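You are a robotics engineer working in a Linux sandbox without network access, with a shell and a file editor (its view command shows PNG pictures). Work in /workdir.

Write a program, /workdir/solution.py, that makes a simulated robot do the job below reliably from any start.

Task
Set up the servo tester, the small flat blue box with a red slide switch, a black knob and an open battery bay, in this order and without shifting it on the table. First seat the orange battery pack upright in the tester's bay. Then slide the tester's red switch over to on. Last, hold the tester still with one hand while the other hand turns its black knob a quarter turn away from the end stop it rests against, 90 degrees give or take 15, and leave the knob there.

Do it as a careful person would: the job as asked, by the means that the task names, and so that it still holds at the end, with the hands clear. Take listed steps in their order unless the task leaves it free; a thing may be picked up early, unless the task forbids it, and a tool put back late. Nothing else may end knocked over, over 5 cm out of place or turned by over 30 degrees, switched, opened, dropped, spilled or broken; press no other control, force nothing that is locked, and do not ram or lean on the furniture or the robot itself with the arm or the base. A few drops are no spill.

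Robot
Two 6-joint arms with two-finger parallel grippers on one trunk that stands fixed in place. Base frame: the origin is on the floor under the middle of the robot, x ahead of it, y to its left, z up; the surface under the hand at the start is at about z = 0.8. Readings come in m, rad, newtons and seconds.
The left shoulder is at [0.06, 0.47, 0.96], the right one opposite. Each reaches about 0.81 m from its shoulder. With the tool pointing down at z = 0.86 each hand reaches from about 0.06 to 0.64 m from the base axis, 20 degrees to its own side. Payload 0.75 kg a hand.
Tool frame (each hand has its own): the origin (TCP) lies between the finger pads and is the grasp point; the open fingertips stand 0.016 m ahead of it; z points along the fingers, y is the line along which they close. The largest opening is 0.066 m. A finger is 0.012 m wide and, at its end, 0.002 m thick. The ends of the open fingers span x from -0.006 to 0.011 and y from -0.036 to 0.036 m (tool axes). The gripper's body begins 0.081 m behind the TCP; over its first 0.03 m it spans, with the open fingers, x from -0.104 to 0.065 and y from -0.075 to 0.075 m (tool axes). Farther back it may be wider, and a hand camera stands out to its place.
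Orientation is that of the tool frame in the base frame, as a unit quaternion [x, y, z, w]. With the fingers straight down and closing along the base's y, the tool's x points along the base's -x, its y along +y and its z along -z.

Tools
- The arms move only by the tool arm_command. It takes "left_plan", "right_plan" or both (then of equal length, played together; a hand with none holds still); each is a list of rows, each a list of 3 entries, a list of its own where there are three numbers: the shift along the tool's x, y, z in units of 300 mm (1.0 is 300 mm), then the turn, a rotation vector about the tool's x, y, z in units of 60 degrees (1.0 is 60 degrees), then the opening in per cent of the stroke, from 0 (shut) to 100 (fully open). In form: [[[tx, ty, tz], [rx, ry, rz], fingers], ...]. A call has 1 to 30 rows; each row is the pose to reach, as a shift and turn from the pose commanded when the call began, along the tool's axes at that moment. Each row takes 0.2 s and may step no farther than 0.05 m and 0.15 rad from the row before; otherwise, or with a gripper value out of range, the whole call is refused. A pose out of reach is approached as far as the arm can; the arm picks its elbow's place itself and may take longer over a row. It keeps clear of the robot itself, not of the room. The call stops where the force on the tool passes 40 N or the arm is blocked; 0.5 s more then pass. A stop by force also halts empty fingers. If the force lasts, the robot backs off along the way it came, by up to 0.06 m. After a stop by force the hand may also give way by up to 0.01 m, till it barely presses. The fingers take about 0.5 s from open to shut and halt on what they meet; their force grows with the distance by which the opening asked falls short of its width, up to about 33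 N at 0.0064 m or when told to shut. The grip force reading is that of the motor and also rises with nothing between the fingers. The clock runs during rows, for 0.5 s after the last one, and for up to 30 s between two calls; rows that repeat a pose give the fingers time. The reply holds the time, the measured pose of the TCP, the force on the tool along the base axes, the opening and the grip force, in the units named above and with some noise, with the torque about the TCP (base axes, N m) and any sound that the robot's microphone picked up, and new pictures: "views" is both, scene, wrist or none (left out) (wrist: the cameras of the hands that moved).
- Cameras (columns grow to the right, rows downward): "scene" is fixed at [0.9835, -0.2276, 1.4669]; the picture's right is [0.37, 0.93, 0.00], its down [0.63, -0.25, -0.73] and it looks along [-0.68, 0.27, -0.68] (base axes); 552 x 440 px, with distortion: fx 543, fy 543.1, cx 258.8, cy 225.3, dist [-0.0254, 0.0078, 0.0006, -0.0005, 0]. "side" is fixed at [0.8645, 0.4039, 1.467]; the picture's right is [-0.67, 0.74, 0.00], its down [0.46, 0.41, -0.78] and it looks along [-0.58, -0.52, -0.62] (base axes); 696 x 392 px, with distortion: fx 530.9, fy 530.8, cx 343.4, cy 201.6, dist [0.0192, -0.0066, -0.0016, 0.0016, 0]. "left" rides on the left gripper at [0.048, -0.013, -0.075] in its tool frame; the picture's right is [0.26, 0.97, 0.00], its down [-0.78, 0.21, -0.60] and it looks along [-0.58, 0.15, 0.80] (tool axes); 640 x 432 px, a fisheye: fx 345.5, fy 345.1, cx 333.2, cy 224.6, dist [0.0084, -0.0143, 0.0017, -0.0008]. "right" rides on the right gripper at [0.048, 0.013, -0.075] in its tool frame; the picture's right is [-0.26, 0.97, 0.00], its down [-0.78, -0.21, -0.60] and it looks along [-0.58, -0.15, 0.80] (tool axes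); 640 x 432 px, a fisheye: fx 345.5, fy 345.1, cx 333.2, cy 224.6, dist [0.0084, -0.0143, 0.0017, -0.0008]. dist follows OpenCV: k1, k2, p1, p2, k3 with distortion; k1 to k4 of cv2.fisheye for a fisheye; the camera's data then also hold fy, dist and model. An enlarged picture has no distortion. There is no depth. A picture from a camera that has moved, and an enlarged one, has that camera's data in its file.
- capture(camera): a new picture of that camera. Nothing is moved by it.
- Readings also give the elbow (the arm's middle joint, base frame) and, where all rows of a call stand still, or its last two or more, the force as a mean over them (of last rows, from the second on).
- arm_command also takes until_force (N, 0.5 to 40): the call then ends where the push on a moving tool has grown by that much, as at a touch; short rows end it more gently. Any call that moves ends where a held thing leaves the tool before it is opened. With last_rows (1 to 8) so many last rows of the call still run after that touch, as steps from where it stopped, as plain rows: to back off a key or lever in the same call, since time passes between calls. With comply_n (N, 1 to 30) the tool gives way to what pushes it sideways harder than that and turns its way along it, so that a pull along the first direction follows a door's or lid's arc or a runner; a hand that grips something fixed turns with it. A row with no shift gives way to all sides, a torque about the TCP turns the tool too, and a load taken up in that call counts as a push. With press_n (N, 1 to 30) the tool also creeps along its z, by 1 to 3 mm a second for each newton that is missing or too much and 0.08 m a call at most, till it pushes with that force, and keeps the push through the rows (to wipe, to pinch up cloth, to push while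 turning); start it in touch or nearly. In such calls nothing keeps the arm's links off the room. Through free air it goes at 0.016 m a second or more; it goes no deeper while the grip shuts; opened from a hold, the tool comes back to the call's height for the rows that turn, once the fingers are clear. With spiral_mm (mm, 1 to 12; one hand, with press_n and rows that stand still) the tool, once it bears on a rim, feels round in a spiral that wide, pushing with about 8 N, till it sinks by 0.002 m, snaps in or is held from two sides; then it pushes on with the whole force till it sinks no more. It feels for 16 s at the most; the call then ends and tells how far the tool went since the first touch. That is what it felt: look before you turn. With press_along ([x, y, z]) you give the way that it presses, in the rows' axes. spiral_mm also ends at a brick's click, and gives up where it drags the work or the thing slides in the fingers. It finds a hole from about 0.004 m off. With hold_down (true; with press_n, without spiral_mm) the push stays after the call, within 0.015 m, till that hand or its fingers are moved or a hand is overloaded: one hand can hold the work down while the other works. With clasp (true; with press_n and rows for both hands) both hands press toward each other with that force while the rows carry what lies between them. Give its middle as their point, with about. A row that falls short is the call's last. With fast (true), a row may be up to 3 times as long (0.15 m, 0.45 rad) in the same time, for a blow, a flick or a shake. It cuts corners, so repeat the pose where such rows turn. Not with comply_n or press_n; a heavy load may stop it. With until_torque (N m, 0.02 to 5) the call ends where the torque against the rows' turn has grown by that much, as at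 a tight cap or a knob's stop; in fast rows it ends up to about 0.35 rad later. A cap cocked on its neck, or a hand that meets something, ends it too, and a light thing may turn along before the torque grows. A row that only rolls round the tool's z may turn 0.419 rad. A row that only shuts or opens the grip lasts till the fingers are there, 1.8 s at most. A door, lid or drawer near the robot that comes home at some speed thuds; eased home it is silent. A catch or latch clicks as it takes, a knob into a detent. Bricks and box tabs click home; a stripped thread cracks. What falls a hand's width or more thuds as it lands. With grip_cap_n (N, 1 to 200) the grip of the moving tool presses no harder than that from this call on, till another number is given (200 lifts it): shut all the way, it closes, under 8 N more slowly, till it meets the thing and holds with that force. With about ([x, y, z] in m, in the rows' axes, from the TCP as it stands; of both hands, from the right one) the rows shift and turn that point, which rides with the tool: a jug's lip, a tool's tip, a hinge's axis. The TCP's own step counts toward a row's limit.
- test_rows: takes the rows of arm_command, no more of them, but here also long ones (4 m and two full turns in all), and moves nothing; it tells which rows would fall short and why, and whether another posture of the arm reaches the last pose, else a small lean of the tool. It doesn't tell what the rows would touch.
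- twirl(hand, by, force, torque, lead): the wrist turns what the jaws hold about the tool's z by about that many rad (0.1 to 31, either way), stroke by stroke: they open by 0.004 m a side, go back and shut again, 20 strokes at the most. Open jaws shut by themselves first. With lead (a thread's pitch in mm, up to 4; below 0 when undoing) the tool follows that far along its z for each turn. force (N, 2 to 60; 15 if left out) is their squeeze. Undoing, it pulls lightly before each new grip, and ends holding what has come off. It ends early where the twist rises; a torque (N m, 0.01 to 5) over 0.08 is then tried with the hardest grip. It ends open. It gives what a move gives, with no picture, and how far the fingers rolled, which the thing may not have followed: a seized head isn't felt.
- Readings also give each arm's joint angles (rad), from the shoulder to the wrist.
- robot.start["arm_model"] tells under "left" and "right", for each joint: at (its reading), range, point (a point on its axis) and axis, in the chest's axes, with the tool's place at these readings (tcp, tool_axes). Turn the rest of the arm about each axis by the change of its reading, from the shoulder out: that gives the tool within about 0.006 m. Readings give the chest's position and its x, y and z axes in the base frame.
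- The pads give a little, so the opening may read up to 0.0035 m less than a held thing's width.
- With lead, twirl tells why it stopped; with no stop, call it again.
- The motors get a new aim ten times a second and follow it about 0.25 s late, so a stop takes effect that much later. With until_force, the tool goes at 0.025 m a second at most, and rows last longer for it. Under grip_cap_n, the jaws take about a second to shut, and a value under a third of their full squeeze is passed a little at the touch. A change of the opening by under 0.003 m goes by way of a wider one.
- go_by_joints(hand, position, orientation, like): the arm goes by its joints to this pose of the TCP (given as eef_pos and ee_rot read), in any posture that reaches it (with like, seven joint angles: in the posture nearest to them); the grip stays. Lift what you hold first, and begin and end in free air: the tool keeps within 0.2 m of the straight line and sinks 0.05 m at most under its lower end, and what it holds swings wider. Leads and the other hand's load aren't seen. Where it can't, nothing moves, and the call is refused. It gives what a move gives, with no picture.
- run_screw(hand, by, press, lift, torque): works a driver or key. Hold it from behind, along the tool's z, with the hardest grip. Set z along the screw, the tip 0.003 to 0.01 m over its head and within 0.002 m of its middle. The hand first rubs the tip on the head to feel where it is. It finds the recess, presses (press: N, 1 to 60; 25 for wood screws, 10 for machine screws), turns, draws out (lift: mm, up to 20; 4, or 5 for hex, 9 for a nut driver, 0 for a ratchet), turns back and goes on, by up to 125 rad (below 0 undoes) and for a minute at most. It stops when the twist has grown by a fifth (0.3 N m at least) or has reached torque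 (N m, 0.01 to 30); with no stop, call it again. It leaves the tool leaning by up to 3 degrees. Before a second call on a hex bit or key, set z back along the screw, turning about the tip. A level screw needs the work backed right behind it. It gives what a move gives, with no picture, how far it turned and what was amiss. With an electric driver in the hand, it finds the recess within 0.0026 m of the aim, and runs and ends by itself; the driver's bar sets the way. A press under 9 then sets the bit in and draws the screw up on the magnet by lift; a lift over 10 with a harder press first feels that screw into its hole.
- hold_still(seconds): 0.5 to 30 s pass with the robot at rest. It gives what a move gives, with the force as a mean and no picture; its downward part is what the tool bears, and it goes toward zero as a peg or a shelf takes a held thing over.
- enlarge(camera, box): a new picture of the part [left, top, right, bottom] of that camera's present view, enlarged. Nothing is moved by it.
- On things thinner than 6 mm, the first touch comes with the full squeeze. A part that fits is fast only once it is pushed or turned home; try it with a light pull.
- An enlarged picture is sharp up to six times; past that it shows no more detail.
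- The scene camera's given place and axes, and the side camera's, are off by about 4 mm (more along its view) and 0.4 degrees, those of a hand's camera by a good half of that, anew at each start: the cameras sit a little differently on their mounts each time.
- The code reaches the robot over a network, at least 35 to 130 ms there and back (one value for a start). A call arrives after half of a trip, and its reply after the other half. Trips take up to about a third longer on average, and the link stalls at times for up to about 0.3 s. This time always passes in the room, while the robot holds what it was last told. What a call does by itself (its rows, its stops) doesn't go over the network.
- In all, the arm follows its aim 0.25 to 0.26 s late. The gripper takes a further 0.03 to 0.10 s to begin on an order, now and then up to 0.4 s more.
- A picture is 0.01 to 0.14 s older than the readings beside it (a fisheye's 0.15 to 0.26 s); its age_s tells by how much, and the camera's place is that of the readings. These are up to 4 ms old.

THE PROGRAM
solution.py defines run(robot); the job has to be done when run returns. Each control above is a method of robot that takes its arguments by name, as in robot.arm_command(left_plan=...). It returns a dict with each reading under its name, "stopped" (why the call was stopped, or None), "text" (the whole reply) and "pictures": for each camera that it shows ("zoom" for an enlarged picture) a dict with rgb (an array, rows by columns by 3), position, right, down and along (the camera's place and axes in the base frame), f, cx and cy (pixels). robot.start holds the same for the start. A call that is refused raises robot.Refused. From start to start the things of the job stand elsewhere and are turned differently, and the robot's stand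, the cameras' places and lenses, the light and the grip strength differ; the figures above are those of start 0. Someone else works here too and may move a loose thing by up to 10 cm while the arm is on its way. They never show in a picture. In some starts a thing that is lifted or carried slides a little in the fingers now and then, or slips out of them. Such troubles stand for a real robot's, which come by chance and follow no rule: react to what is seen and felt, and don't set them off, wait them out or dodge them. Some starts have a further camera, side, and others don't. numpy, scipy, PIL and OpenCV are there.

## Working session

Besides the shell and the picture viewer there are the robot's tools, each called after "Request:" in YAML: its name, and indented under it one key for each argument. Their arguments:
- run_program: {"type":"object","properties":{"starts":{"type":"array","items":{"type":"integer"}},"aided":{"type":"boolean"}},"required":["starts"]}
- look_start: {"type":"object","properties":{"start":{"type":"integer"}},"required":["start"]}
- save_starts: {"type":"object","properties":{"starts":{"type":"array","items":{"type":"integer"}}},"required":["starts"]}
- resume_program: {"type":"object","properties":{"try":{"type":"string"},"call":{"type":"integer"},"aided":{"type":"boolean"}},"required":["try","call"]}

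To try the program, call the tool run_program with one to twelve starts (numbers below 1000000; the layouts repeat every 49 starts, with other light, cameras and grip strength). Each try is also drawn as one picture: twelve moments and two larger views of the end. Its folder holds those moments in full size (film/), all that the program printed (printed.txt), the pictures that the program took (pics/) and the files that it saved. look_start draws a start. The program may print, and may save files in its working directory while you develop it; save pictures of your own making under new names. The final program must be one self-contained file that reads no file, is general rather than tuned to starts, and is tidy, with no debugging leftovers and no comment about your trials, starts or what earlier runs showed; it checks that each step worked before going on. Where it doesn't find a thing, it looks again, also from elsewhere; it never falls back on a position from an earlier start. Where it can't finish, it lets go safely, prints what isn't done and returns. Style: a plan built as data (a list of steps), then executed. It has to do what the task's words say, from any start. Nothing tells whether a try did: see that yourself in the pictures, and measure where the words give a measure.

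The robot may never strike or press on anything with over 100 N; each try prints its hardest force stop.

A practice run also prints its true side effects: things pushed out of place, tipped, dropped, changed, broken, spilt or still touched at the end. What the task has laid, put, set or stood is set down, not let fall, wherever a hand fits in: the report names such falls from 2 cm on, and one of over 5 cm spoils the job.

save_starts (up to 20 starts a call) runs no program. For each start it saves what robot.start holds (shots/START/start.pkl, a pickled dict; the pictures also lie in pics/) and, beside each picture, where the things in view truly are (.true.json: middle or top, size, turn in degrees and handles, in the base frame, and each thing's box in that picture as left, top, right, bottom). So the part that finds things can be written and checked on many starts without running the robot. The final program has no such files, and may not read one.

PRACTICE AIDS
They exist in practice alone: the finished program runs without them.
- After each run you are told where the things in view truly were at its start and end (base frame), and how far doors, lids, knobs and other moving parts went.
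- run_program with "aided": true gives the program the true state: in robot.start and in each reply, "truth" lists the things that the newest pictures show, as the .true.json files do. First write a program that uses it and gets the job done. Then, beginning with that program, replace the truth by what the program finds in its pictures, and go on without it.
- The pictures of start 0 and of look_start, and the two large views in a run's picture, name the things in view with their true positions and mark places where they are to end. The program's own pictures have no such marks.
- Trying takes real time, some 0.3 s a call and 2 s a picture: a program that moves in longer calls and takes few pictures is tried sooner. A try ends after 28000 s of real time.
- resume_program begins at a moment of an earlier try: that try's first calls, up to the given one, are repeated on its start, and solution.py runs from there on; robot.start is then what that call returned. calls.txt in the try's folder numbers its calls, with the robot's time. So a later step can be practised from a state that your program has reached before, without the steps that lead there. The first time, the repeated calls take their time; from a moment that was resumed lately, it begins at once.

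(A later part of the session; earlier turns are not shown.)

```bash
cd /workdir/dev; cat plan.py bench.py
```

```text
from arm import *
# ------------------------------------------------------------------ choosing grasps and touches

LEAD = block([0, 36, 36], [20, 44, 38])     # where the plugged-in lead arches over the case
SWITCH_ON = SWITCH + [SWITCH_TRAVEL, 0, 0]
FIXTURES = [(np.eye(4), block([500, 0, 750], [2000, 2000, 100])), (np.eye(4), block([0, 0, 860], [420, 1300, 110]))]
SEAT = frame([BAY.mean(0)[0], BAY.mean(0)[1], BAY_FLOOR + PACK[1, 2]])
SEATED = PACK + SEAT[:3, 3]
KNOB_GRIP = np.r_[KNOB.mean(0)[:2], 28.5 * MM]
PACK_GRIP = np.array([0, 0, 21 * MM])
KNOB_OPENING, PACK_OPENING = 34 * MM, 48 * MM
PUSH_HEIGHT, PUSH_GAP = 23 * MM, 2.5 * MM
HOVER = 20 * MM
SHORT = 2.5 * MM                            # a press begins this far above what it presses on
REGRASP = 2.0                               # price of setting the battery down to grasp it anew
APART = 12 * MM                             # least room between the two arms

Carry = namedtuple('Carry', 'arm grasp width goal')
Turn = namedtuple('Turn', 'arm start stroke holder hold')


def tool_at(point, axes, tool_point=PAD):
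    """Tool poses that put a point of the tool on a point in the room."""
    poses = np.tile(np.eye(4), np.broadcast_shapes(np.shape(point)[:-1], axes.shape[:-2]) + (1, 1))
    poses[..., :3, :3], poses[..., :3, 3] = axes, point - (axes @ np.asarray(tool_point)[..., None])[..., 0]
    return poses


def obstacles_on(tester, *boxes):
    return [(tester, box) for box in (LEAD, *boxes)] + FIXTURES


def pose_cost(arm, poses, opening, obstacles, wanted, least=2 * MM):
    """Strain at the poses and just above them, plus a price for scant room."""
    cost = np.maximum(arm.strain(poses), arm.strain(raised(poses, HOVER)))
    live = np.isfinite(cost)
    room = clearance(poses[live], hand_shape(arm.side, opening), obstacles)
    cost[live] += np.where(room < least, np.inf, 3 * np.maximum(1 - room / wanted, 0) ** 2)
    return cost


def entry(arm, pose, tester):
    """Poses on the hand's way from its vantage to just above the pose."""
    return np.array([blend(arm.vantage(pose, tester), raised(pose, HOVER), s) for s in np.linspace(0, 1, 5)])


def can_enter(arm, pose, opening, tester):
    way = np.concatenate([[arm.aloft(arm.vantage(pose, tester))], entry(arm, pose, tester), [raised(pose, HOVER / 2)]])
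    room = clearance(way, hand_shape(arm.side, opening), [(tester, SEATED), (tester, LEAD)])
    return room[:2].min() > 12 * MM and room.min() > 0 and np.isfinite(arm.strain(way)).all()


def pack_grasps():
    """Tool poses in the battery's frame, and the width that each grips."""
    axes = np.array([lean(rad(azimuth), rad(tilt)) for azimuth in (0, 90, 180, 270) for tilt in range(-90, 91, 6)])
    return tool_at(PACK_GRIP, axes), np.abs(axes[:, :, 1]) @ (PACK[1] - PACK[0])


def seats(tester):
    return np.array([tester @ SEAT @ frame(R=turn(UP * yaw)) for yaw in (0, np.pi)])


def plan_carry(arms, tester, pack, find_spots, held=None):
    """The first of the fewest, easiest moves that take the battery to its seat, and whether it ends there.

    Only if no single move will do are the spots asked for, where the battery can be set down between two."""
    grasps, widths = pack_grasps()
    if held:
        grasps, widths = np.concatenate([[held.grasp], grasps]), np.r_[held.width, widths]
    obstacles = [(tester, box) for box in (LEAD, BAY, CASE, KNOB, SWITCH)] + FIXTURES[1:]

    def costs(places, height=0.0):
        poses = places[:, None] @ grasps
        return np.hstack([np.maximum(pose_cost(arm, poses, PACK_OPENING, obstacles, 12 * MM), arm.strain(raised(poses, height)))
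                          + np.where(clearance(poses, hand_shape(arm.side, PACK_OPENING), FIXTURES[:1]) < MM, np.inf, 0)
                          for arm in arms])

    first = costs(pack[None])[0]
    if held:
        first = np.where(np.arange(len(first)) == arms.index(held.arm) * len(grasps), 0, np.inf)
    places = seats(tester)
    cost, to_go = 1.5 * costs(places, 40 * MM), np.zeros(2)
    if (first + cost).min() > 2 * REGRASP:
        rests = RESTS[:1] if pack[2, 2] > 0.7 else [RESTS[0], (-PACK[0] @ np.abs(pack[2, :3]), pack[:3, :3])]
        spots = np.array([frame([x, y, TABLE + height], turn(UP * rad(yaw)) @ R)
                          for x, y in find_spots() for height, R in rests for yaw in range(0, 360, 15)])
        places, cost = np.concatenate([places, spots]), np.vstack([cost, costs(spots)])
        to_go = np.r_[to_go, np.full(len(spots), np.inf)]
        for _ in range(3):
            to_go[2:] = (cost[2:] + (cost + to_go[:, None]).min(0)).min(1) + REGRASP
    total = first + cost + to_go[:, None]
    place, choice = np.unravel_index(total.argmin(), total.shape)
    if not np.isfinite(total[place, choice]):
        raise Trouble('no hand can bring the battery pack from where it is to the bay')
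    k, g = divmod(choice, len(grasps))
    note('carry cost %.1f' % total.min(), describe(arms[k], pack @ grasps[g]), '>', describe(arms[k], places[place] @ grasps[g]), 'width', widths[g], 'seat' if place < 2 else places[place][:2, 3])  #DBG
    return Carry(arms[k], grasps[g], widths[g], places[place]), place < 2


def touches(arm, points, azimuths, tilts, rolls, aside=0.0):
    """Tool poses that put on each point the lowest edge of the shut fingertips, or of the one so far aside.

    With them comes a price for each lean."""
    outward = arm.outward(points.mean(0))
    azimuth, tilt, roll = rad(np.array(list(itertools.product(azimuths, tilts, rolls)))).T
    axes = Rotation.from_euler('ZYZ', np.c_[outward + azimuth, np.pi - tilt, roll]).as_matrix()
    edge = TIP + [0, aside, 0] + TIP_HALF * np.clip(-4 * axes[:, 2], -1, 1)
    return tool_at(points[:, None], axes, edge), 0.27 * azimuth ** 2 + 0.15 * roll ** 2


def plan_slide(arms, tester, at):
    """Hand, opening and pose that put a fingertip just behind the switch's cap, to push it to on.

    Wide open, the fingers can reach past the battery pack on both sides."""
    way, across, cap = tester[:3, 0], tester[:3, 1], SWITCH + [at, 0, 0]
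    point = carry(tester, [[cap[0, 0], cap.mean(0)[1], PUSH_HEIGHT]])
    options = []
    for arm, aside in itertools.product(arms, (0, STROKE / 2, -STROKE / 2)):
        (poses,), price = touches(arm, point, range(-72, 73, 8), range(4, 61, 4), range(-90, 91, 15), aside)
        live, opening = np.isfinite(arm.strain(poses)), 2 * abs(aside)
        poses, price, shape = poses[live], price[live], hand_shape(arm.side, opening)
        poses[:, :3, 3] += np.outer(poses[:, :3, 2] @ across, across * 4 * MM)
        for _ in range(30):
            lack = PUSH_GAP - clearance(poses, shape[:20], [(tester, cap)])
            poses[:, :3, 3] -= np.outer(np.maximum(lack, 0), way)
        ends = np.array([poses, frame(way * (SWITCH_TRAVEL - at + 2 * PUSH_GAP)) @ poses])
        cost = pose_cost(arm, ends, opening, obstacles_on(tester, BAY, SEATED, KNOB), 10 * MM).max(0) + price
        cost += 5 * np.maximum(1 - clearance(ends[1], shape, [(tester, CASE)]) / (3.5 * MM), 0)
        cost += 2.5 * np.minimum(poses[:, :3, 2] @ way, 0) ** 2 + 0.3 * bool(aside)
        options += [(c, arm, opening, pose) for c, pose in zip(cost, poses) if np.isfinite(c)]
    for cost, arm, opening, pose in sorted(options, key=lambda option: option[0]):
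        if can_enter(arm, pose, opening, tester):
            note('slide cost %.1f' % cost, describe(arm, pose), opening, 'z', np.round((inv(tester) @ pose)[:3, 2], 2), 'tips', np.round(carry(inv(tester) @ pose, TIP + np.outer([-1, 1], [0, opening / 2, 0])) * 1e3).tolist(), 'room %.0f' % (1e3 * clearance(pose, hand_shape(arm.side, opening), obstacles_on(tester, BAY, SEATED, KNOB))))  #DBG
            return arm, opening, pose
    raise Trouble('no hand can reach the switch')


def hold_options(arm, tester):
    """Costs and tool poses, cheapest first, for pressing on the top panel or on a corner of the bay's rim."""
    points = np.array([(x, y, PANEL / MM) for x in np.linspace(-58, 58, 15) for y in np.linspace(-39, 39, 12)]) * MM
    spots, dot = tool_at(carry(tester, points), np.eye(3), np.zeros(3)), np.zeros((1, 4))
    price = 0.3 * ((points[:, :2] / CASE[1, :2]) ** 4).sum(1) + (clearance(spots, dot, [(tester, DISPLAY)]) < 4 * MM)
    free = clearance(spots, dot, obstacles_on(tester, BAY, KNOB, SWITCH_ON)) > 8 * MM
    rim = corners(BAY + np.outer([1, -1], [2.2 * MM, 2.2 * MM, 0]))[1::2]
    poses, lean_price = touches(arm, carry(tester, np.vstack([points[free], rim])) + UP * SHORT,
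                                range(-75, 76, 15), (10, 20, 30, 40, 48, 54, 60), (-80, -40, -20, 0, 20, 40, 80))
    cost = pose_cost(arm, poses, 0, obstacles_on(tester, KNOB, SWITCH_ON), 10 * MM, 3 * MM)
    cost += np.r_[price[free], np.full(len(rim), 1.2)][:, None] + lean_price
    poses, cost, shape = poses[np.isfinite(cost)], cost[np.isfinite(cost)], hand_shape(arm.side, 0)
    room = np.minimum(clearance(poses, shape, [(tester, BAY), (tester, SEATED)]),
                      clearance(poses, shape[12:], [(tester, CASE)]) + 2 * MM)
    cost += np.where(room < 0, np.inf, 1.5 * np.maximum(1 - room / (8 * MM), 0) ** 2)
    order = np.argsort(cost)[:np.isfinite(cost).sum()]
    return cost[order], poses[order]


def swung(pose, pivot, angle, count):
    """Poses from the given one on, turned about an upright axis by up to the angle."""
    return np.array([moved(pose, spin=UP * angle * s, pivot=pivot) for s in np.linspace(0, 1, count)])


def knob_options(arm, tester, angle):
    """Unlike ways, cheapest first, to turn the knob in equal strokes: cost, first pose and angle of a stroke."""
    point, step = carry(tester, KNOB_GRIP), rad(7.5)
    leans = list(itertools.product(range(-48, 61, 4), range(-16, 17, 8)))
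    azimuths = arm.outward(point) + np.sign(angle) * step * np.arange(-24, 25)
    grid = tool_at(point, turn(np.outer(azimuths, UP)) @ np.array(
        [[turn([rad(bank), 0, 0]) @ lean(0, rad(tilt))] for tilt, bank in leans]))
    shape = hand_shape(arm.side, KNOB_OPENING)
    grid[..., 2, 3] += np.maximum(TABLE + PANEL + 2.5 * MM - lowest(grid, shape[:20]), 0)
    cost = pose_cost(arm, grid, KNOB_OPENING, obstacles_on(tester, BAY, SEATED, SWITCH_ON), 10 * MM)
    cost += [[0.8 * (bank / 16) ** 2] for _, bank in leans]
    options = []
    for span in (12, 6, 4, 3, 2):
        worst = np.lib.stride_tricks.sliding_window_view(cost, span + 1, 1).max(2)
        worst += 0.7 * (np.ceil(abs(angle) / (span * step) - 0.05) - 1)
        for _ in range(25):
            i, j = np.unravel_index(worst.argmin(), worst.shape)
            if np.isfinite(worst[i, j]):
                options.append((worst[i, j], grid[i, j], np.sign(angle) * span * step))
                worst[np.abs(grid[:, :-span] - grid[i, j]).max((2, 3)) < 0.2] = np.inf
    return sorted(options, key=lambda option: option[0])


def separation(swept, candidates):
    """Least distance between a set of spheres and each of the candidates' sets."""
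    swept = swept.reshape(-1, 4)
    distance = cdist(candidates[..., :3].reshape(-1, 3), swept[:, :3]) - swept[:, 3]
    return (distance.min(1).reshape(candidates.shape[:2]) - candidates[..., 3]).min(1)


def plan_turn(arms, tester, angle):
    """The easiest pairing of one hand turning the knob with the other hand holding the tester down."""
    best = np.inf, None
    for arm, other in (arms, arms[::-1]):
        options = knob_options(arm, tester, angle)
        if not options:
            continue
        hold_cost, holds = hold_options(other, tester)
        if not len(holds):
            continue
        bulk = other.spheres(holds, 0)
        for cost, start, stroke in options:
            if cost + hold_cost[0] > best[0] or not can_enter(arm, start, KNOB_OPENING, tester):
                continue
            arc = swung(start, carry(tester, KNOB_GRIP), stroke, 5)
            way_in = np.concatenate([arm.route(arm.home, arm.vantage(start, tester))[-2::-3], entry(arm, start, tester)[::2]])
            swept = arm.spheres(np.concatenate([arc, raised(arc[::2], HOVER), way_in]), KNOB_OPENING)
            for batch in np.array_split(np.arange(len(holds)), len(holds) // 100 + 1):
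                batch = batch[cost + hold_cost[batch] < best[0]]
                if len(batch):
                    batch = batch[separation(swept[[0, 4], -23:], bulk[batch, -23:]) > APART]
                if len(batch):
                    apart = separation(swept, bulk[batch])
                    total = cost + hold_cost[batch] + 4 * np.maximum(1 - apart / (3 * APART), 0) ** 2
                    for k in np.argsort(total):
                        if total[k] < best[0] and apart[k] > APART and can_enter(other, holds[batch[k]], 0, tester):
                            best = total[k], Turn(arm, start, stroke, other, holds[batch[k]])
    if best[1] is None:
        raise Trouble('the two hands cannot both reach the tester')
    note('turn cost %.1f' % best[0], describe(best[1].arm, best[1].start), round(np.degrees(best[1].stroke)), 'hold', describe(best[1].holder, best[1].hold), np.round(carry(inv(tester) @ best[1].hold, TIP) * 1e3))  #DBG
    return best[1]


def describe(arm, T):  #DBG
    q = arm.joints(T)  #DBG
    return '%s tilt%2.0f bank%3.0f bend%.2f lift%.2f' % (arm.side[0], np.degrees(np.arccos(min(1, -T[2, 2]))), np.degrees(np.arcsin(T[2, 1])), q[2], q[1])  #DBG
from plan import *
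# ------------------------------------------------------------------ keeping track of the things

GOOD = 0.3                                  # least quality of a fit that is believed
LOOKOUTS = [(0.3, 0.05), (0.36, 0.3), (0.5, 0.2)]   # where a hand looks from, mirrored for the right one


class Bench:
    """What is known of the tester, its controls and the battery pack, kept up to date from pictures."""

    def __init__(self, robot, arms):
        self.robot, self.arms = robot, arms
        pictures = robot.start['pictures']
        self.cameras = {name: View(pictures[name], camera_pose(pictures[name]))
                        for name in ('scene', 'side') if name in pictures}
        self.tester = self.pack = None
        self.pointer = self.end_stop = None     # direction of the knob's pointer, now and when first seen
        self.seated, self.slid = False, 0.0

    def bodies(self):
        return [Body(TESTER_PARTS, self.tester), Body(SWITCH_PARTS, self.tester @ frame([self.slid, 0, 0]))]

    def pack_in_bay(self):
        return [Body([(None, None, SEATED)], self.tester)] if self.seated else []

    def hands(self):
        return np.vstack([arm.spheres(arm.pose, arm.opening) for arm in self.arms])

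    def overviews(self):
        """Names and pictures of the fixed cameras, then of the hands' cameras from several places."""
        for name, camera in self.cameras.items():
            yield name, View(self.robot.capture(camera=name)['pictures'][name], camera.pose, blinds=self.hands())
        for arm in self.arms:
            for other in self.arms:
                other.park()
            for x, y in LOOKOUTS:
                place = np.array([x, y * np.sign(arm.shoulder[1]), 1.05])
                arm.travel(arm.drawn_in(frame(place, lean(arm.outward(place), 0))))
                yield arm.side, View(arm.snap(), arm.pose @ arm.mount, blinds=self.hands())

    def closeups(self, point, radius, names=None):
        """Enlarged pictures of a place from the fixed cameras that have it in view."""
        views = []
        for name in names or self.cameras:
            camera = self.cameras[name]
            middle, half = camera.project(point), camera.picture['f'] * radius / norm(point - camera.pose[:3, 3])
            if camera.inside(middle, -half / 3):
                box = np.clip([middle - half, middle + half], 0, camera.rgb.shape[1::-1]).astype(int).ravel()
                picture = self.robot.enlarge(camera=name, box=box.tolist())['pictures']['zoom']
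                views.append(View(picture, camera.pose, blinds=self.hands()))
        return views

    def closer(self, name, view, point, radius):
        return (self.closeups(point, radius, [name]) if name in self.cameras else []) or [view]

    def find_tester(self):
        """Finds the tester anywhere on the table, and makes the fixed cameras agree on where it is."""
        found = {}
        for count, (name, view) in enumerate(self.overviews(), 1):
            rough = spot_tester(view)
            if rough is not None:
                view, = self.closer(name, view, rough[:3, 3] + UP * PANEL, 90 * MM)
                view = View(view.picture, view.pose, spread(4 * MM, rad(0.4)), blinds=self.hands())
                tester = Body(TESTER_PARTS, rough, on_table(20 * MM, rad(10)))
                if quality(fit([view], [tester], 10 * MM)) > GOOD + 0.1:
                    found[name] = tester.pose, view.pose
                note('tester in', name, '%.2f' % quality(fit([view], [tester], MM)), show(tester.pose))  #DBG
            if found and count >= len(self.cameras):
                break
        else:
            raise Trouble('the tester is not to be seen')
        poses = [tester for tester, _ in found.values()]
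        self.tester = blend(poses[0], poses[-1], 0.5)
        for name in found.keys() & self.cameras.keys():
            self.cameras[name].pose = self.tester @ inv(found[name][0]) @ found[name][1]

    def find_pack(self):
        """Finds the battery pack standing or lying anywhere on the table."""
        for name, overview in self.overviews():
            options = [(GOOD + 0.1, None, None)]
            for place in blobs(overview, is_orange(overview.rgb), TABLE + 0.025, 3e-4, 5e-3):
                view, = self.closer(name, overview, place, 70 * MM)
                options.append((*fit_resting_pack(view, place, self.bodies()), view))
                note('pack in', name, '%.2f' % options[-1][0], options[-1][1] is not None and show(options[-1][1]))  #DBG
                if options[-1][0] > 2 * GOOD:
                    break
            _, pose, view = max(options, key=lambda option: option[0])
            if view:
                standing = pose[2, 2] > 0.7
                self.pack = pose if standing else foot_down([view] + self.closeups(pose[:3, 3], 70 * MM), pose)
                keep('found', [view], [Body(PACK_PARTS, self.pack)])  #DBG
                return
        raise Trouble('the battery pack is not to be seen')

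    def inspect(self):
        """Looks at the tester closely with the fixed cameras, notes where it is and gives the pictures."""
        views = self.closeups(self.tester[:3, 3] + UP * 35 * MM, 90 * MM)
        tester = Body(TESTER_PARTS, self.tester, on_table(4 * MM, rad(3)))
        tally = fit(views, [tester] + self.pack_in_bay(), 6 * MM)[:, 0]
        note('inspect', tally.tolist(), show(inv(self.tester) @ tester.pose))  #DBG
        if quality(tally) > GOOD:
            self.tester = tester.pose
        elif tally[:, 1].sum() > 60:
            raise Trouble('the tester is not where it was')
        return views

    def read_controls(self, views):
        """Notes how the switch and the knob stand, as far as the pictures show them."""
        slid = switch_in(views, self.tester, self.bodies()[:1] + self.pack_in_bay())
        point = carry(self.tester, [POINTER])
        angles = [pointer_in(view, self.tester) for view in views if not view.hidden(point, self.pack_in_bay())[0]]
        angles = [angle for angle in angles if angle is not None]
        note('controls', slid if slid is None else round(slid * 1e3, 1), np.round(np.degrees(angles), 1))  #DBG
        if slid is not None:
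            self.slid = slid
        if angles:
            self.pointer = np.median([DIAL_MIDDLE + wrap(angle - DIAL_MIDDLE) for angle in angles])
        if self.end_stop is None:
            self.end_stop = self.pointer

    def review(self):
        """Brings everything up to date while the hands are out of the way."""
        views = self.inspect()
        seat = seats(self.tester)[0]
        pack = Body(PACK_PARTS, seat, spread([1.5 * MM, 1.5 * MM, 4 * MM], rad(3)))
        tally = fit(views, [pack] + self.bodies(), 6 * MM)[:, 0]
        distance, angle = gap(seat, pack.pose)
        note('seated?', tally.tolist(), show(inv(seat) @ pack.pose))  #DBG
        keep('review', views, [pack] + self.bodies())  #DBG
        if tally[:, 1].sum() > 15:
            self.seated = quality(tally) > GOOD and distance < 4 * MM and angle < rad(8)
        if self.seated:
            self.pack = seat
        self.read_controls(views)

    def register(self, arm, bodies, target):
        """Fits a new picture of the hand's camera to the bodies that a function makes.

        Gives the picture and the tally and pose of one of them; a fit too far from what was expected counts nothing."""
        picture, options = arm.snap(), []
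        for guided in (False, True):
            view, things = arm.view(picture, self.hands()), bodies()
            apparent = search(view, things[target].parts, [things[target].pose], 27 * MM)[1] if guided else None
            if apparent is not None:
                view.pose = moved(view.pose, (things[target].pose - apparent)[:3, 3])
            tally = fit([view], things, 10 * MM)[0, target]
            surprise = view.drift() @ inv(view.prior_doubt) @ view.drift()
            options.append((view, tally * [surprise < 120, 1], things[target].pose))
        note('sight', arm.side, ['%.2f' % quality(o[1]) for o in options], tally, np.round(view.drift() * [1e3, 1e3, 1e3, 57, 57, 57], 1), 'surprise %.0f' % surprise, 'sd', np.round(np.sqrt(np.diag(view.doubt))[:3] * 1e3, 1), 'pack', show(inv(things[-1].prior) @ things[-1].pose))  #DBG
        keep('sight', [view], things)  #DBG
        return max(options, key=lambda option: quality(option[1]))

    def sight_tester(self, arm):
        """Calibrates the arm on the tester as its camera sees it. Where that is in doubt, the fixed cameras look too."""
        view, tally, _ = self.register(arm, lambda: self.bodies() + self.pack_in_bay(), 0)
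        if quality(tally) < GOOD:
            self.inspect()
        if quality(tally) > 0.6 * GOOD:
            arm.learn(view)
        elif tally[1] > 60:
            raise Trouble(f'the {arm.side} hand does not see the tester where it should')
        return view

    def sight_pack(self, arm, doubt):
        """Measures where the resting battery is, as the hand's camera sees it."""
        view, tally, pack = self.register(arm, lambda: self.bodies() + [Body(PACK_PARTS, self.pack, doubt)], 2)
        if quality(tally) < GOOD:
            raise Trouble('the battery pack is not where it was')
        arm.learn(view)
        self.pack = pack

    def track_pack(self, arm, expected, at_bay):
        """Measures where the battery in the hand is; at the bay the fixed cameras see it and the tester too."""
        views = [arm.view(arm.snap(), self.hands())]
        if at_bay:
            views += self.closeups(expected[:3, 3] - UP * 25 * MM, 90 * MM)
        pack = Body(PACK_PARTS, expected, spread(4 * MM, rad(6)))
        tally = fit(views, [pack] + self.bodies(), 10 * MM)
        note('track', tally[:, 0].tolist(), 'tester', tally[:, 1].tolist(), show(inv(expected) @ pack.pose), 'sd', np.round(np.sqrt(np.diag(pack.doubt)) * [1e3, 1e3, 1e3, 57, 57, 57], 1), 'view', np.round(views[0].drift() * [1e3, 1e3, 1e3, 57, 57, 57], 1))  #DBG
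        keep('track', views, [pack] + self.bodies())  #DBG
        if at_bay and tally[:, 1, 1].sum() > 60 and quality(tally[:, 1]) < GOOD:
            raise Trouble('the tester is not where it was')
        if quality(tally[:, 0]) < GOOD:
            raise Trouble('the battery pack is not in the hand as it should be')
        arm.learn(views[0])
        self.pack = pack.pose

    def free_spots(self):
        """Places within both hands' reach where the table is bare, with no lead across it."""
        spots = np.array([flat(x, y, 0) for x in (0.36, 0.42, 0.48) for y in (-0.12, -0.06, 0, 0.06, 0.12)])
        spots = spots[clearance(spots, np.zeros((1, 4)), [(self.tester, CASE), (self.tester, LEAD)]) > 60 * MM]
        patch = np.array([(x, y, 0) for x in range(-30, 31) for y in range(-30, 31) if np.hypot(x, y) < 30]) * MM
        bare = np.ones(len(spots), bool)
        for view in self.closeups(spots[:, :3, 3].mean(0), 0.2, ['scene']):
            colours = view.colours(view.project(spots[:, None, :3, 3] + patch))
            bare = (colours[..., 1] < 0.62 * colours[..., 0]).sum(1) < 5
        note('spots', spots[:, :2, 3].tolist(), bare)  #DBG
        return spots[bare if bare.any() else slice(None), :2, 3]
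```

```bash
cd /workdir/dev; cat vision.py; cat build.py devtail.py; cat ../s.sh ../p.sh
```

```text
from geom import *
# ------------------------------------------------------------------ the things' shapes
# Tester frame: origin on the table under its middle, x from OFF toward ON.
# Battery frame: origin in its middle, x along its width, z from its foot to its top.

PANEL, BAY_FLOOR, BAY_RIM = 18 * MM, 22 * MM, 44 * MM
CASE = block([0, 0, 10], [130, 90, 16])
BAY = block([-38, 22, 30.2], [46, 34, 28.4])
PLUG = block([0, 18, 26], [9, 6, 16])
SWITCH = block([-46, -24, 24.6], [12, 14, 13.2])
KNOB = block([34, -18, 26], [24.8, 24.8, 16])
DISPLAY = block([38, 26, 19.25], [36.2, 14.2, 0])
OUTLINE = block([0, 0, 18], [126.65, 87.15, 0])
PACK = block([0, 0, 0], [34, 22, 72])
POINTER = np.r_[KNOB.mean(0)[:2], 35.3 * MM]
DIAL_MIDDLE = rad(90)                       # direction of the knob's pointer midway between its end stops
SWITCH_TRAVEL = 12 * MM
RESTS = [(PACK[1, 2], np.eye(3)), (PACK[1, 1], turn([np.pi / 2, 0, 0])), (PACK[1, 0], turn([0, np.pi / 2, 0]))]
FINGER = np.array([[-1.3, 0, 16.3], [8.3, 0, 16.3], [8.3, 2.9, 16.3], [-16, 4, -25], [14.75, 15.8, -15]])


def is_blue(c):
    return c[..., 2] > 1.12 * c[..., 0] + 2


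def is_orange(c):
    return (c[..., 1] < 0.68 * c[..., 0]) & (c[..., 2] < 0.58 * c[..., 1]) & (c[..., 0] > 45)


def is_red(c):
    return (c[..., 1] < 0.48 * c[..., 0]) & (c[..., 2] > 0.5 * c[..., 1]) & (c[..., 0] > 50)


def is_dark(c):
    return (c.max(axis=-1) < 66) & ~is_blue(c)


def is_pale(c):
    return (c[..., 1] > 0.88 * c[..., 0]) & (c[..., 1] > 85) & ~is_blue(c)


def is_table(c):
    return (c[..., 1] > 0.56 * c[..., 0]) & (c[..., 2] < 0.73 * c[..., 1]) & (c[..., 0] > 30)


# Kind of edge: a colour mix that falls across it, and tests for its inner and outer side.
EDGE_KINDS = {
    'case': ((-1.0, 0, 1.0), lambda a, b: is_blue(a) & is_table(b)),
    'outline': ((0, 0.5, 0.5), lambda a, b: is_blue(a) & ~is_dark(b)),
    'display': ((0, 1.0, 0), lambda a, b: is_pale(a) & (b[..., 1] < 0.75 * a[..., 1])),
    'switch': ((1.0, -0.5, -0.5), lambda a, b: is_red(a) & ~is_red(b) & ~is_dark(b)),
    'knob': ((1.0, 0, -1.0), lambda a, b: ~is_blue(a) & (a[..., 0] < 130) & is_blue(b)),
    'finger': ((-0.5, -0.5, 0), lambda a, b: (a[..., 0] < 110) & (b.max(axis=-1) > 1.5 * a.max(axis=-1))),
    'pack': ((1.0, -1.33, 0), lambda a, b: is_orange(a) & ~is_orange(b) & ~is_dark(b)),
}


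def box_edges(box, radius, spacing=3 * MM):
    """Rows of point, tangent and the two face normals along the edges of a rounded box."""
    core = box + np.outer([1, -1], [radius] * 3)
    rows = []
    for i, j, k in ((0, 1, 2), (1, 2, 0), (2, 0, 1)):
        count = max(3, int((core[1, i] - core[0, i]) / spacing))
        for s, a, b in itertools.product((np.arange(count) + 1) / (count + 1), (0, 1), (0, 1)):
            point = np.empty(3)
            point[[i, j, k]] = core[0, i] + s * (core[1, i] - core[0, i]), core[a, j], core[b, k]
            rows.append([point, np.eye(3)[i], np.eye(3)[j] * (2 * a - 1), np.eye(3)[k] * (2 * b - 1)])
    return np.array(rows)


def box_outline(box, radius):
    """A function that gives the rounded box's contour as seen from an eye point."""
    P, T, A, B = box_edges(box, radius).transpose(1, 0, 2)

    def contour(eye):
        sight = eye - P
        seen = ((A * sight).sum(1) - radius) * ((B * sight).sum(1) - radius) < 0
        out = unit(np.cross(T, sight))
        out *= np.sign((out * (A + B)).sum(1))[:, None]
        return (P + radius * out)[seen], T[seen], out[seen]
    return contour


def decal_outline(box, trim, spacing):
    """The same for a rectangle that lies flat on the tester, less its corners."""
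    rows = []
    for i, side in itertools.product((0, 1), (0, 1)):
        for s in np.linspace(box[0, i] + trim, box[1, i] - trim, int((box[1, i] - box[0, i]) / spacing)):
            point = box[side].copy()
            point[i] = s
            rows.append([point, np.eye(3)[i], np.eye(3)[1 - i] * (2 * side - 1)])
    return lambda eye: np.array(rows).transpose(1, 0, 2)


def knob_outline(box, taper=1.6 * MM):
    """The same for the knob: the far rim of its top, the near rim of its foot and its flanks."""
    middle, radius = box.mean(0), (box[1, 0] - box[0, 0]) / 2
    angle = np.linspace(0, 2 * np.pi, 28, endpoint=False)
    out = np.c_[np.cos(angle), np.sin(angle), 0 * angle]

    def contour(eye):
        toward = unit((eye - middle) * [1, 1, 0])
        facing = out @ toward
        top = middle + out * (radius - taper) + UP * (box[1, 2] - middle[2])
        foot = middle + out * radius + UP * (box[0, 2] - middle[2])
        far, near = facing < -0.3, facing > 0.3
        parts = [(top[far], np.cross(UP, out[far]), out[far]), (foot[near], np.cross(UP, out[near]), out[near])]
        for side in (np.cross(UP, toward), np.cross(toward, UP)):
            s = np.linspace(-0.35, 0.35, 4)[:, None]
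            flank = middle + side * (radius - taper * (s + 0.5)) + UP * s * (box[1, 2] - box[0, 2])
            parts.append((flank, np.tile(UP, (4, 1)), np.tile(side, (4, 1))))
        return [np.vstack(column) for column in zip(*parts)]
    return contour


def finger_outline(opening):
    """The same for the edges of both fingertips that a hand's own camera sees, in the tool frame."""
    rows = []
    for side in (-1, 1):
        far, near, outer, far_root, outer_root = (FINGER * MM + [0, opening / 2, 0]) * [1, side, 1]
        for a, b, count, out in ((far, near, 8, UP), (far, far_root, 14, [0, -side, 0]), (outer, outer_root, 14, UP)):
            rows += [[a + s * (b - a), unit(b - a), out] for s in np.linspace(0.12, 0.88, count)]
    return lambda eye: np.array(rows, float).transpose(1, 0, 2)


def blocked(points, eye, box):
    """Whether the lines from the points to the eye pass through the box."""
    ray = eye - points
    ray[np.abs(ray) < 1e-9] = 1e-9
    ends = (box[:, None, :] - points) / ray
    enter, leave = ends.min(0).max(1), ends.max(0).min(1)
    return (leave > np.maximum(enter, 0)) & (enter < 1)


def spread(shift, spin):
    """Covariance of a pose from its standard deviations along and about the base axes."""
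    return np.diag(np.maximum(np.r_[np.broadcast_to(shift, 3), np.broadcast_to(spin, 3)], 1e-6) ** 2)


def on_table(shift, spin):
    return spread([shift, shift, 0], [0, 0, spin])


class Node:
    """A pose to be fitted, with what was believed of it beforehand and how firmly."""

    def __init__(self, pose, doubt, pivot=None):
        self.pose, self.prior = pose.copy(), pose.copy()
        self.doubt = self.prior_doubt = doubt
        self.pivot = np.zeros(3) if pivot is None else carry(inv(pose), pivot)

    def drift(self):
        return np.r_[carry(self.pose, self.pivot) - carry(self.prior, self.pivot),
                     rotvec(self.pose[:3, :3] @ self.prior[:3, :3].T)]


class Body(Node):
    """A thing as parts: (kind of edge, contour function, solid box or None)."""

    def __init__(self, parts, pose, doubt=spread(0, 0)):
        super().__init__(pose, doubt)
        self.parts = parts


def tester_parts():
    return [('case', box_outline(CASE, 2.1 * MM), CASE), ('case', box_outline(BAY, 2.5 * MM), BAY),
            ('outline', decal_outline(OUTLINE, 5 * MM, 3 * MM), None),
            ('display', decal_outline(DISPLAY, 2 * MM, 2 * MM), None),
            ('knob', knob_outline(KNOB), KNOB), (None, None, PLUG)]


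TESTER_PARTS = tester_parts()
SWITCH_PARTS = [('switch', box_outline(SWITCH, 2.4 * MM), SWITCH)]
PACK_PARTS = [('pack', box_outline(PACK, 1.5 * MM), PACK)]


# ------------------------------------------------------------------ pictures

def camera_pose(picture):
    U, _, V = np.linalg.svd(np.column_stack([picture[k] for k in ('right', 'down', 'along')]))
    return frame(picture['position'], U @ V)


def balanced(rgb):
    """The picture with its colour cast evened out, going by the table top that fills much of it."""
    rgb = rgb.astype(np.float32)
    sample = rgb[::6, ::6].reshape(-1, 3)
    sample = sample[is_table(sample) & (sample[:, 0] > 120) & (sample[:, 1] > 0.66 * sample[:, 0])]
    if len(sample) > 200:
        rgb[..., 1] *= np.clip(0.77 / np.median(sample[:, 1] / sample[:, 0]), 0.9, 1.08)
    return rgb


class View(Node):
    """A picture with its lens, the pose of its camera and the spheres (x, y, z, radius) that stand in its way."""

    def __init__(self, picture, pose, doubt=spread(0, 0), pivot=None, blinds=np.zeros((0, 4))):
        super().__init__(pose, doubt, pivot)
        self.picture = picture
        self.rgb = balanced(picture['rgb'])
        blinds = np.c_[carry(inv(pose), blinds[:, :3]), blinds[:, 3]]
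        self.blinds = blinds[norm(blinds[:, :3], axis=1) > blinds[:, 3] + 5 * MM]

    def project(self, points):
        pic = self.picture
        x, y, z = np.moveaxis(carry(inv(self.pose), points), -1, 0)
        k = pic.get('dist', np.zeros(5))
        if pic.get('model') == 'fisheye':
            r = np.hypot(x, y) + 1e-12
            a = np.minimum(np.arctan2(r, z), 1.4)
            scale = a * (1 + k[0] * a ** 2 + k[1] * a ** 4 + k[2] * a ** 6 + k[3] * a ** 8) / r
            u, v = x * scale, y * scale
        else:
            x, y = x / np.maximum(z, 1e-3), y / np.maximum(z, 1e-3)
            r2 = np.minimum(x * x + y * y, 2.0)
            scale = 1 + k[0] * r2 + k[1] * r2 ** 2
            u = x * scale + 2 * k[2] * x * y + k[3] * (r2 + 2 * x * x)
            v = y * scale + 2 * k[3] * x * y + k[2] * (r2 + 2 * y * y)
        return np.stack([pic['cx'] + pic['f'] * u, pic['cy'] + pic.get('fy', pic['f']) * v], -1)

    def meet(self, pixel, height):
        """Where the ray through a pixel meets a level plane (lens distortion left out)."""
        pic = self.picture
        xy = (np.asarray(pixel) - [pic['cx'], pic['cy']]) / pic['f']
        depth = norm(xy) / np.tan(norm(xy) + 1e-9) if pic.get('model') == 'fisheye' else 1.0
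        ray = self.pose[:3, :3] @ np.r_[xy, depth]
        return self.pose[:3, 3] + ray * (height - self.pose[2, 3]) / min(ray[2], -1e-3)

    def inside(self, pixels, margin=0):
        height, width = self.rgb.shape[:2]
        return ((pixels >= margin) & (pixels <= np.array([width, height]) - 1 - margin)).all(-1)

    def colours(self, pixels):
        grid = pixels.astype(np.float32)
        return cv2.remap(self.rgb, grid[..., 0], grid[..., 1], cv2.INTER_LINEAR, borderMode=cv2.BORDER_REPLICATE)

    def hidden(self, points, bodies, skip=None):
        rays, centres = carry(inv(self.pose), points), self.blinds[:, :3]
        along = np.clip(unit(rays) @ centres.T, 0, norm(rays, axis=1)[:, None])
        result = ((centres ** 2).sum(1) - along ** 2 < self.blinds[:, 3] ** 2).any(1)
        for body in bodies:
            back = inv(body.pose)
            for _, _, solid in body.parts:
                if solid is not None and solid is not skip:
                    result |= blocked(carry(back, points), carry(back, self.pose[:3, 3]), solid)
        return result


def find_edges(view, body, bodies, reach):
    """Looks across each visible piece of the body's contour, `reach` metres each way, for its edge.

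    Gives the pieces' points, the picture normals, the edges' pixels and the pieces looked at."""
    eye = view.pose[:3, 3]
    found, looked = [], 0
    for kind, contour, solid in body.parts:
        if kind is None:
            continue
        P, T, out = contour(carry(inv(body.pose), eye))
        world = carry(body.pose, P)
        pixel = view.project(world)
        keep = view.inside(pixel, 4) & (world[:, 2] > TABLE - 0.01)
        backdrop = eye + (world - eye) * ((eye[2] - TABLE) / (eye[2] - world[:, 2:]))
        keep &= ~view.hidden(backdrop if kind == 'case' else world + UP * 0.3 * MM, bodies, solid)
        if not keep.any():
            continue
        P, T, out, world, pixel = P[keep], T[keep], out[keep], world[keep], pixel[keep]
        normal = unit(view.project(carry(body.pose, P + T * MM)) - pixel) @ [[0, 1], [-1, 0]]
        across = ((view.project(carry(body.pose, P + out * MM)) - pixel) * normal).sum(1)
        normal *= np.sign(across)[:, None]
        scale = view.picture['f'] / norm(world - eye, axis=1).mean()
        span, side = int(np.clip(reach * scale, 2, 45)), int(np.clip(0.8 * MM * scale, 3, 4))
        if kind == 'outline' and reach > 1.6 * MM:
            continue
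        steps = np.arange(-span - side, span + side + 1)
        rays = pixel[:, None] + steps[:, None] * normal[:, None]
        sideways = (normal @ [[0, 1], [-1, 0]])[:, None]
        colour = np.mean([view.colours(rays + k * sideways) for k in (-1.5, 0, 1.5)], 0)
        mix, test = EDGE_KINDS[kind]
        level = colour @ np.array(mix, np.float32)
        if kind == 'outline':
            strength = level - np.maximum(np.roll(level, 2, 1), np.roll(level, -2, 1))
            strength[np.abs(across) < 1.5] = 0
            shape = level
        else:
            strength = shape = np.roll(level, 1, 1) - np.roll(level, -1, 1)
        good = (shape >= np.roll(shape, 1, 1)) & (shape > np.roll(shape, -1, 1)) & (strength > 8)
        good &= test(np.roll(colour, side, 1), np.roll(colour, -side, 1))
        good &= (np.abs(steps) <= span) & view.inside(rays, side)
        merit = np.where(good, strength / (1 + (2 * steps / span) ** 2), 0)
        row = np.flatnonzero(merit.max(1) > 0)
        at = merit.argmax(1)[row]
        before, peak, after = (shape[row, at + k] for k in (-1, 0, 1))
        offset = steps[at] + 0.5 * (before - after) / (before - 2 * peak + after - 1e-6)
        edge = pixel[row] + offset[:, None] * normal[row]
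        found.append(np.c_[P[row], normal[row], edge])
        looked += len(P)
    return (np.vstack(found) if found else np.zeros((0, 7))), looked


def fit(views, bodies, reach):
    """Moves cameras and things, within their priors, until the contours lie on the pictures' edges.

    Gives for each view and body the number of edge pieces that agree and the number looked at."""
    nodes = views + bodies
    stages = [r for r in (16 * MM, 10 * MM, 6 * MM, 4 * MM, 2.5 * MM) if r <= reach] + [1.5 * MM, 1.2 * MM]
    tally = np.zeros((len(views), len(bodies), 2), int)
    for stage in stages:
        pairs = [(i, j, *find_edges(view, body, bodies, stage))
                 for i, view in enumerate(views) for j, body in enumerate(bodies)]
        for softness in (1.0, 0.5, 0.25, 0.25):
            H = block_diag(*[inv(node.prior_doubt) for node in nodes])
            g = H @ np.concatenate([node.drift() for node in nodes])
            for i, j, edges, looked in pairs:
                view, body = views[i], bodies[j]
                tally[i, j] = 0, looked
                if not len(edges):
                    continue
                world, normal = carry(body.pose, edges[:, :3]), edges[:, 3:5]
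                pixels = view.project(world + np.vstack([np.zeros(3), np.eye(3)])[:, None] * 1e-5)
                miss = ((pixels[0] - edges[:, 5:]) * normal).sum(1)
                slope = ((pixels[1:] - pixels[0]) * normal).sum(2).T / 1e-5
                scale = view.picture['f'] / norm(world - view.pose[:3, 3], axis=1)
                noise = np.hypot(0.5, 0.25 * MM * scale)
                weight = (1 + (miss / np.maximum(softness * stage * scale, noise)) ** 2) ** -2 / (2 * noise) ** 2
                J = np.zeros((len(edges), len(nodes), 6))
                for index, node, sign in ((i, view, -1), (len(views) + j, body, 1)):
                    J[:, index] = sign * np.c_[slope, np.cross(world - carry(node.pose, node.pivot), slope)]
                J = J.reshape(len(edges), -1)
                H += J.T @ (J * weight[:, None])
                g += J.T @ (miss * weight)
                tally[i, j, 0] = (np.abs(miss) < 1.5 * noise).sum()
            for node, step in zip(nodes, -np.linalg.solve(H, g).reshape(-1, 6)):
                node.pose = moved(node.pose, step[:3], step[3:], carry(node.pose, node.pivot))
    doubt = inv(H)
    for k, node in enumerate(nodes):
        node.doubt = doubt[6 * k:6 * k + 6, 6 * k:6 * k + 6]
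    return tally


def search(view, parts, poses, span):
    """The pose, among these and their level shifts up to span, whose contours best match the colours."""
    line = np.arange(-span, span + MM, 3 * MM)
    shifts = np.array([(x, y, 0) for x in line for y in line])
    best = 0.0, None
    for pose in poses:
        body, score = Body(parts, pose), []
        for kind, contour, solid in parts:
            if kind in (None, 'outline'):
                continue
            P, _, out = contour(carry(inv(pose), view.pose[:3, 3]))
            keep = np.flatnonzero(~view.hidden(carry(pose, P + UP * MM), [body], solid))
            keep = keep[::max(1, len(keep) // 24)]
            if len(keep):
                inner, outer = (view.colours(view.project(carry(pose, (P + k * out)[keep]) + shifts[:, None]))
                                for k in (-3.5 * MM, 3.5 * MM))
                score.append(EDGE_KINDS[kind][1](inner, outer).mean(1))
        score = np.mean(score or [[0.0]], 0)
        if score.max() > best[0]:
            best = score.max(), moved(pose, shifts[score > score.max() - 1e-6].mean(0))
    return best


def blobs(view, mask, height, least, most):
    """Places on the work area of the mask's patches that are from least to most square metres large."""
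    mask = cv2.morphologyEx(mask.astype(np.uint8), cv2.MORPH_OPEN, np.ones((3, 3), np.uint8))
    _, _, stats, centres = cv2.connectedComponentsWithStats(mask)
    places = []
    for k in np.argsort(-stats[1:, cv2.CC_STAT_AREA])[:25] + 1:
        place = view.meet(centres[k], height)
        area = stats[k, cv2.CC_STAT_AREA] * (norm(place - view.pose[:3, 3]) / view.picture['f']) ** 2
        if least < area < most and 0.18 < place[0] < 0.76 and abs(place[1]) < 0.48:
            places.append(place)
    return places[:4]


def quality(tally):
    """Share of the edge pieces looked at that agree; it is low where only a few were in view."""
    agree, looked = tally.reshape(-1, 2).sum(0)
    return agree / (looked + 20)


def spot_tester(view):
    """The likeliest rough pose of the tester in one picture, or None."""
    options = [search(view, TESTER_PARTS + SWITCH_PARTS, [flat(x, y, rad(yaw)) for yaw in range(0, 360, 6)], 18 * MM)
               for x, y, _ in blobs(view, is_blue(view.rgb), TABLE + PANEL, 2e-3, 25e-3)]
    return max([(0.25, None)] + options, key=lambda option: option[0])[1]


def fit_resting_pack(view, place, others):
    """Quality and pose of the battery, standing or lying, that best explains an orange patch at the place."""
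    eye = view.pose[:3, 3]
    options = [(0.0, None)]
    for height, R in RESTS:
        middle = eye + (place - eye) * (TABLE + height - eye[2]) / (place[2] - eye[2])
        for yaws in np.split(np.arange(0, 180, 10), 3):
            rough = search(view, PACK_PARTS, [frame(middle, turn(UP * rad(yaw)) @ R) for yaw in yaws], 21 * MM)[1]
            if rough is not None:
                pack = Body(PACK_PARTS, rough, on_table(10 * MM, rad(20)))
                options.append((quality(fit([view], [pack] + others, 6 * MM)[:, 0]), pack.pose))
    return max(options, key=lambda option: option[0])


def foot_down(views, pack):
    """The battery's pose, turned end over end if its white label shows that its foot is at the other end."""
    patch = np.array([(x, 11, z) for x in np.linspace(-11, 11, 8) for z in np.linspace(6, 22, 8)]) * MM
    evidence = 0.0
    for view, side in itertools.product(views, (1, -1)):
        facing = side * unit(carry(inv(pack), view.pose[:3, 3]) - [0, side * PACK[1, 1], 0])[1]
        top, foot = (is_orange(view.colours(view.project(carry(pack, patch * [1, side, end]))[None])).mean()
                     for end in (1, -1))
        evidence += max(facing, 0) * (top - foot)
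    return pack if evidence >= 0 else pack @ frame(R=turn([0, np.pi, 0]))


def switch_in(views, tester, others):
    """How far the switch has slid from off; None if it is not in view."""
    options = [(5, None)]
    for slid in np.linspace(0, SWITCH_TRAVEL, 4):
        switch = Body(SWITCH_PARTS, tester @ frame([slid, 0, 0]), on_table(2 * MM, 0))
        agree = fit(views, [switch] + others, 4 * MM)[:, 0, 0].sum()
        if tester[:3, 0] @ switch.doubt[:3, :3] @ tester[:3, 0] < (0.7 * MM) ** 2:
            options.append((agree, np.clip((inv(tester) @ switch.pose)[0, 3], 0, SWITCH_TRAVEL)))
    return max(options, key=lambda option: option[0])[1]


def pointer_in(view, tester):
    """Direction, on the tester's panel, of the white line on the knob; None if it is not in view."""
    along, across = np.linspace(3.5, 8.5, 11) * MM, np.linspace(-2.5, 2.5, 21) * MM
    strip = np.array([[(r, w, 0) for w in across] for r in along])
    angles = rad(np.arange(0, 360, 3))
    points = carry(tester, POINTER + np.array([strip @ turn(UP * angle).T for angle in angles]))
    pixels = view.project(points)
    level = view.colours(pixels.reshape(len(angles), -1, 2)).min(-1).reshape(points.shape[:3])
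    k = np.percentile(level[:, :, 9:12].mean(2), 20, axis=1).argmax()
    weight = np.maximum(level[k] - (level[k].max() + np.median(level)) / 2, 0)
    if weight.max(1).min() < 10 or not view.inside(pixels[k]).all():
        return None
    return wrap(angles[k] + np.arctan(np.polyfit(along, weight @ across / weight.sum(1), 1)[0]))
import sys,re
dev='dev' in sys.argv
parts=[]
for m in('geom','vision','arm','plan','bench','job'):
    L=open(f'/workdir/dev/{m}.py').read().split('\n')
    if m!='geom': L=L[1:]
    if not dev: L=[l for l in L if not l.endswith('#DBG')]
    parts.append('\n'.join(L).strip('\n'))
s='\n\n\n'.join(parts)+'\n'
if dev: s+=open('/workdir/dev/devtail.py').read()
for a in sys.argv[2:]: s+='\n'+open('/workdir/dev/'+a).read()
open('/workdir/solution.py','w').write(s)
compile(s,'s','exec'); print(len(s.split('\n')),'lines')


# ---- development only
import pickle, traceback, time
KEPT = []
NOTES = open('notes.txt', 'w')


def note(*a):
    print(*a, file=NOTES, flush=True)


_print = print


def print(*a, **k):
    _print(*a, **k)
    if 'file' not in k: note(*a)


np.set_printoptions(linewidth=220, suppress=True)


def show(T):
    return '[%s | %s]' % (' '.join('%.1f' % v for v in T[:3, 3] * 1e3), ' '.join('%.1f' % v for v in np.degrees(rotvec(T[:3, :3]))))


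def keep(tag, views, bodies):
    KEPT.append((tag, [(v.picture, v.pose.copy()) for v in views], [(b.parts[0][0], b.pose.copy()) for b in bodies]))


def truth(job):
    r = job.bench.robot.last_truth
    if r is None:
        return
    note('   TRUTH', '; '.join('%s %s' % (t['name'][-7:], t['now'] if 'now' in t else (t['centre'], t['yaw'], t['tilt'])) for t in r if 'now' in t and 'tester' in t['name'] or t['name'] in ('battery pack', 'servo tester')))


class Recorder:
    def __init__(self, robot):
        self.robot, self.start, self.Refused, self.log = robot, robot.start, robot.Refused, []
        self.last_truth = robot.start.get('truth')

    def __getattr__(self, name):
        def call(**kw):
            r = getattr(self.robot, name)(**kw)
            self.log.append((name, kw, r))
            if r.get('truth') and r.get('pictures'): self.last_truth = r['truth']
            extra = [l for l in r['text'].split('\n') if not l.startswith(('left', 'right', 'chest', 'clock')) and 'times;' not in l and 'stops so far' not in l]
            if extra and name != 'capture':
                note('   TEXT', extra)
            return r
        return call


plain_run = run


def run(robot):
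    rec = Recorder(robot)
    try:
        plain_run(rec)
    except Exception:
        print(traceback.format_exc())
    finally:
        print('calls', len(rec.log), 'pictures', sum(len(r.get('pictures', {})) for _, _, r in rec.log), 'clock', max([r.get('clock', 0) for _, _, r in rec.log] + [0]))
        pickle.dump(dict(start=robot.start, log=rec.log, kept=KEPT), open('log.pkl', 'wb'))
#!/bin/bash
# short summary of runs
for r in "$@"; do for d in /workdir/runs/$r*; do echo "######## $(basename $d)"; grep -E "^== rec|While|cost|!!|Trace|Error|done|^calls|^turned" $d/notes.txt | cut -c1-150; grep TRUTH $d/notes.txt | sed -n '1p;$p' | cut -c9-170; done; done
#!/bin/bash
# print a run's log without the per-move lines
for r in "$@"; do for d in /workdir/runs/$r*; do echo "######## $d"; grep -v "^ *[0-9.]* [lr] n" $d/notes.txt | cut -c1-220; done; done
```

Request:
save_starts:
  starts: [51,103,153,205,257,308,359,410,460,510,560,610,49024,98025,147026,490029,490031,980033,980034,980035]

```text
shots/51: start.pkl, pics/000_scene.true.json, pics/000_right.true.json, pics/000_left.true.json, pics/000_side.true.json
shots/103: start.pkl, pics/000_scene.true.json, pics/000_right.true.json, pics/000_left.true.json, pics/000_side.true.json
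shots/153: start.pkl, pics/000_scene.true.json, pics/000_right.true.json, pics/000_left.true.json, pics/000_side.true.json
shots/205: start.pkl, pics/000_scene.true.json, pics/000_right.true.json, pics/000_left.true.json, pics/000_side.true.json
shots/257: start.pkl, pics/000_scene.true.json, pics/000_right.true.json, pics/000_left.true.json, pics/000_side.true.json
shots/308: start.pkl, pics/000_scene.true.json, pics/000_right.true.json, pics/000_left.true.json, pics/000_side.true.json
shots/359: start.pkl, pics/000_scene.true.json, pics/000_right.true.json, pics/000_left.true.json, pics/000_side.true.json
shots/410: start.pkl, pics/000_scene.true.json, pics/000_right.true.json, pics/000_left.true.json, pics/000_side.true.json
shots/460: start.pkl, pics/000_scene.true.json, pics/000_right.true.json, pics/000_left.true.json, pics/000_side.true.json
shots/510: start.pkl, pics/000_scene.true.json, pics/000_right.true.json, pics/000_left.true.json, pics/000_side.true.json
shots/560: start.pkl, pics/000_scene.true.json, pics/000_right.true.json, pics/000_left.true.json, pics/000_side.true.json
shots/610: start.pkl, pics/000_scene.true.json, pics/000_right.true.json, pics/000_left.true.json, pics/000_side.true.json
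shots/49024: start.pkl, pics/000_scene.true.json, pics/000_right.true.json, pics/000_left.true.json, pics/000_side.true.json
shots/98025: start.pkl, pics/000_scene.true.json, pics/000_right.true.json, pics/000_left.true.json, pics/000_side.true.json
shots/147026: start.pkl, pics/000_scene.true.json, pics/000_right.true.json, pics/000_left.true.json, pics/000_side.true.json
shots/490029: start.pkl, pics/000_scene.true.json, pics/000_right.true.json, pics/000_left.true.json, pics/000_side.true.json
shots/490031: start.pkl, pics/000_scene.true.json, pics/000_right.true.json, pics/000_left.true.json, pics/000_side.true.json
shots/980033: start.pkl, pics/000_scene.true.json, pics/000_right.true.json, pics/000_left.true.json, pics/000_side.true.json
shots/980034: start.pkl, pics/000_scene.true.json, pics/000_right.true.json, pics/000_left.true.json, pics/000_side.true.json
shots/980035: start.pkl, pics/000_scene.true.json, pics/000_right.true.json, pics/000_left.true.json, pics/000_side.true.json
```

```bash
cd /workdir/dev; python3 build.py dev; cp -r /workdir/dev /workdir/dev_bak2
```

```text
1646 lines
```

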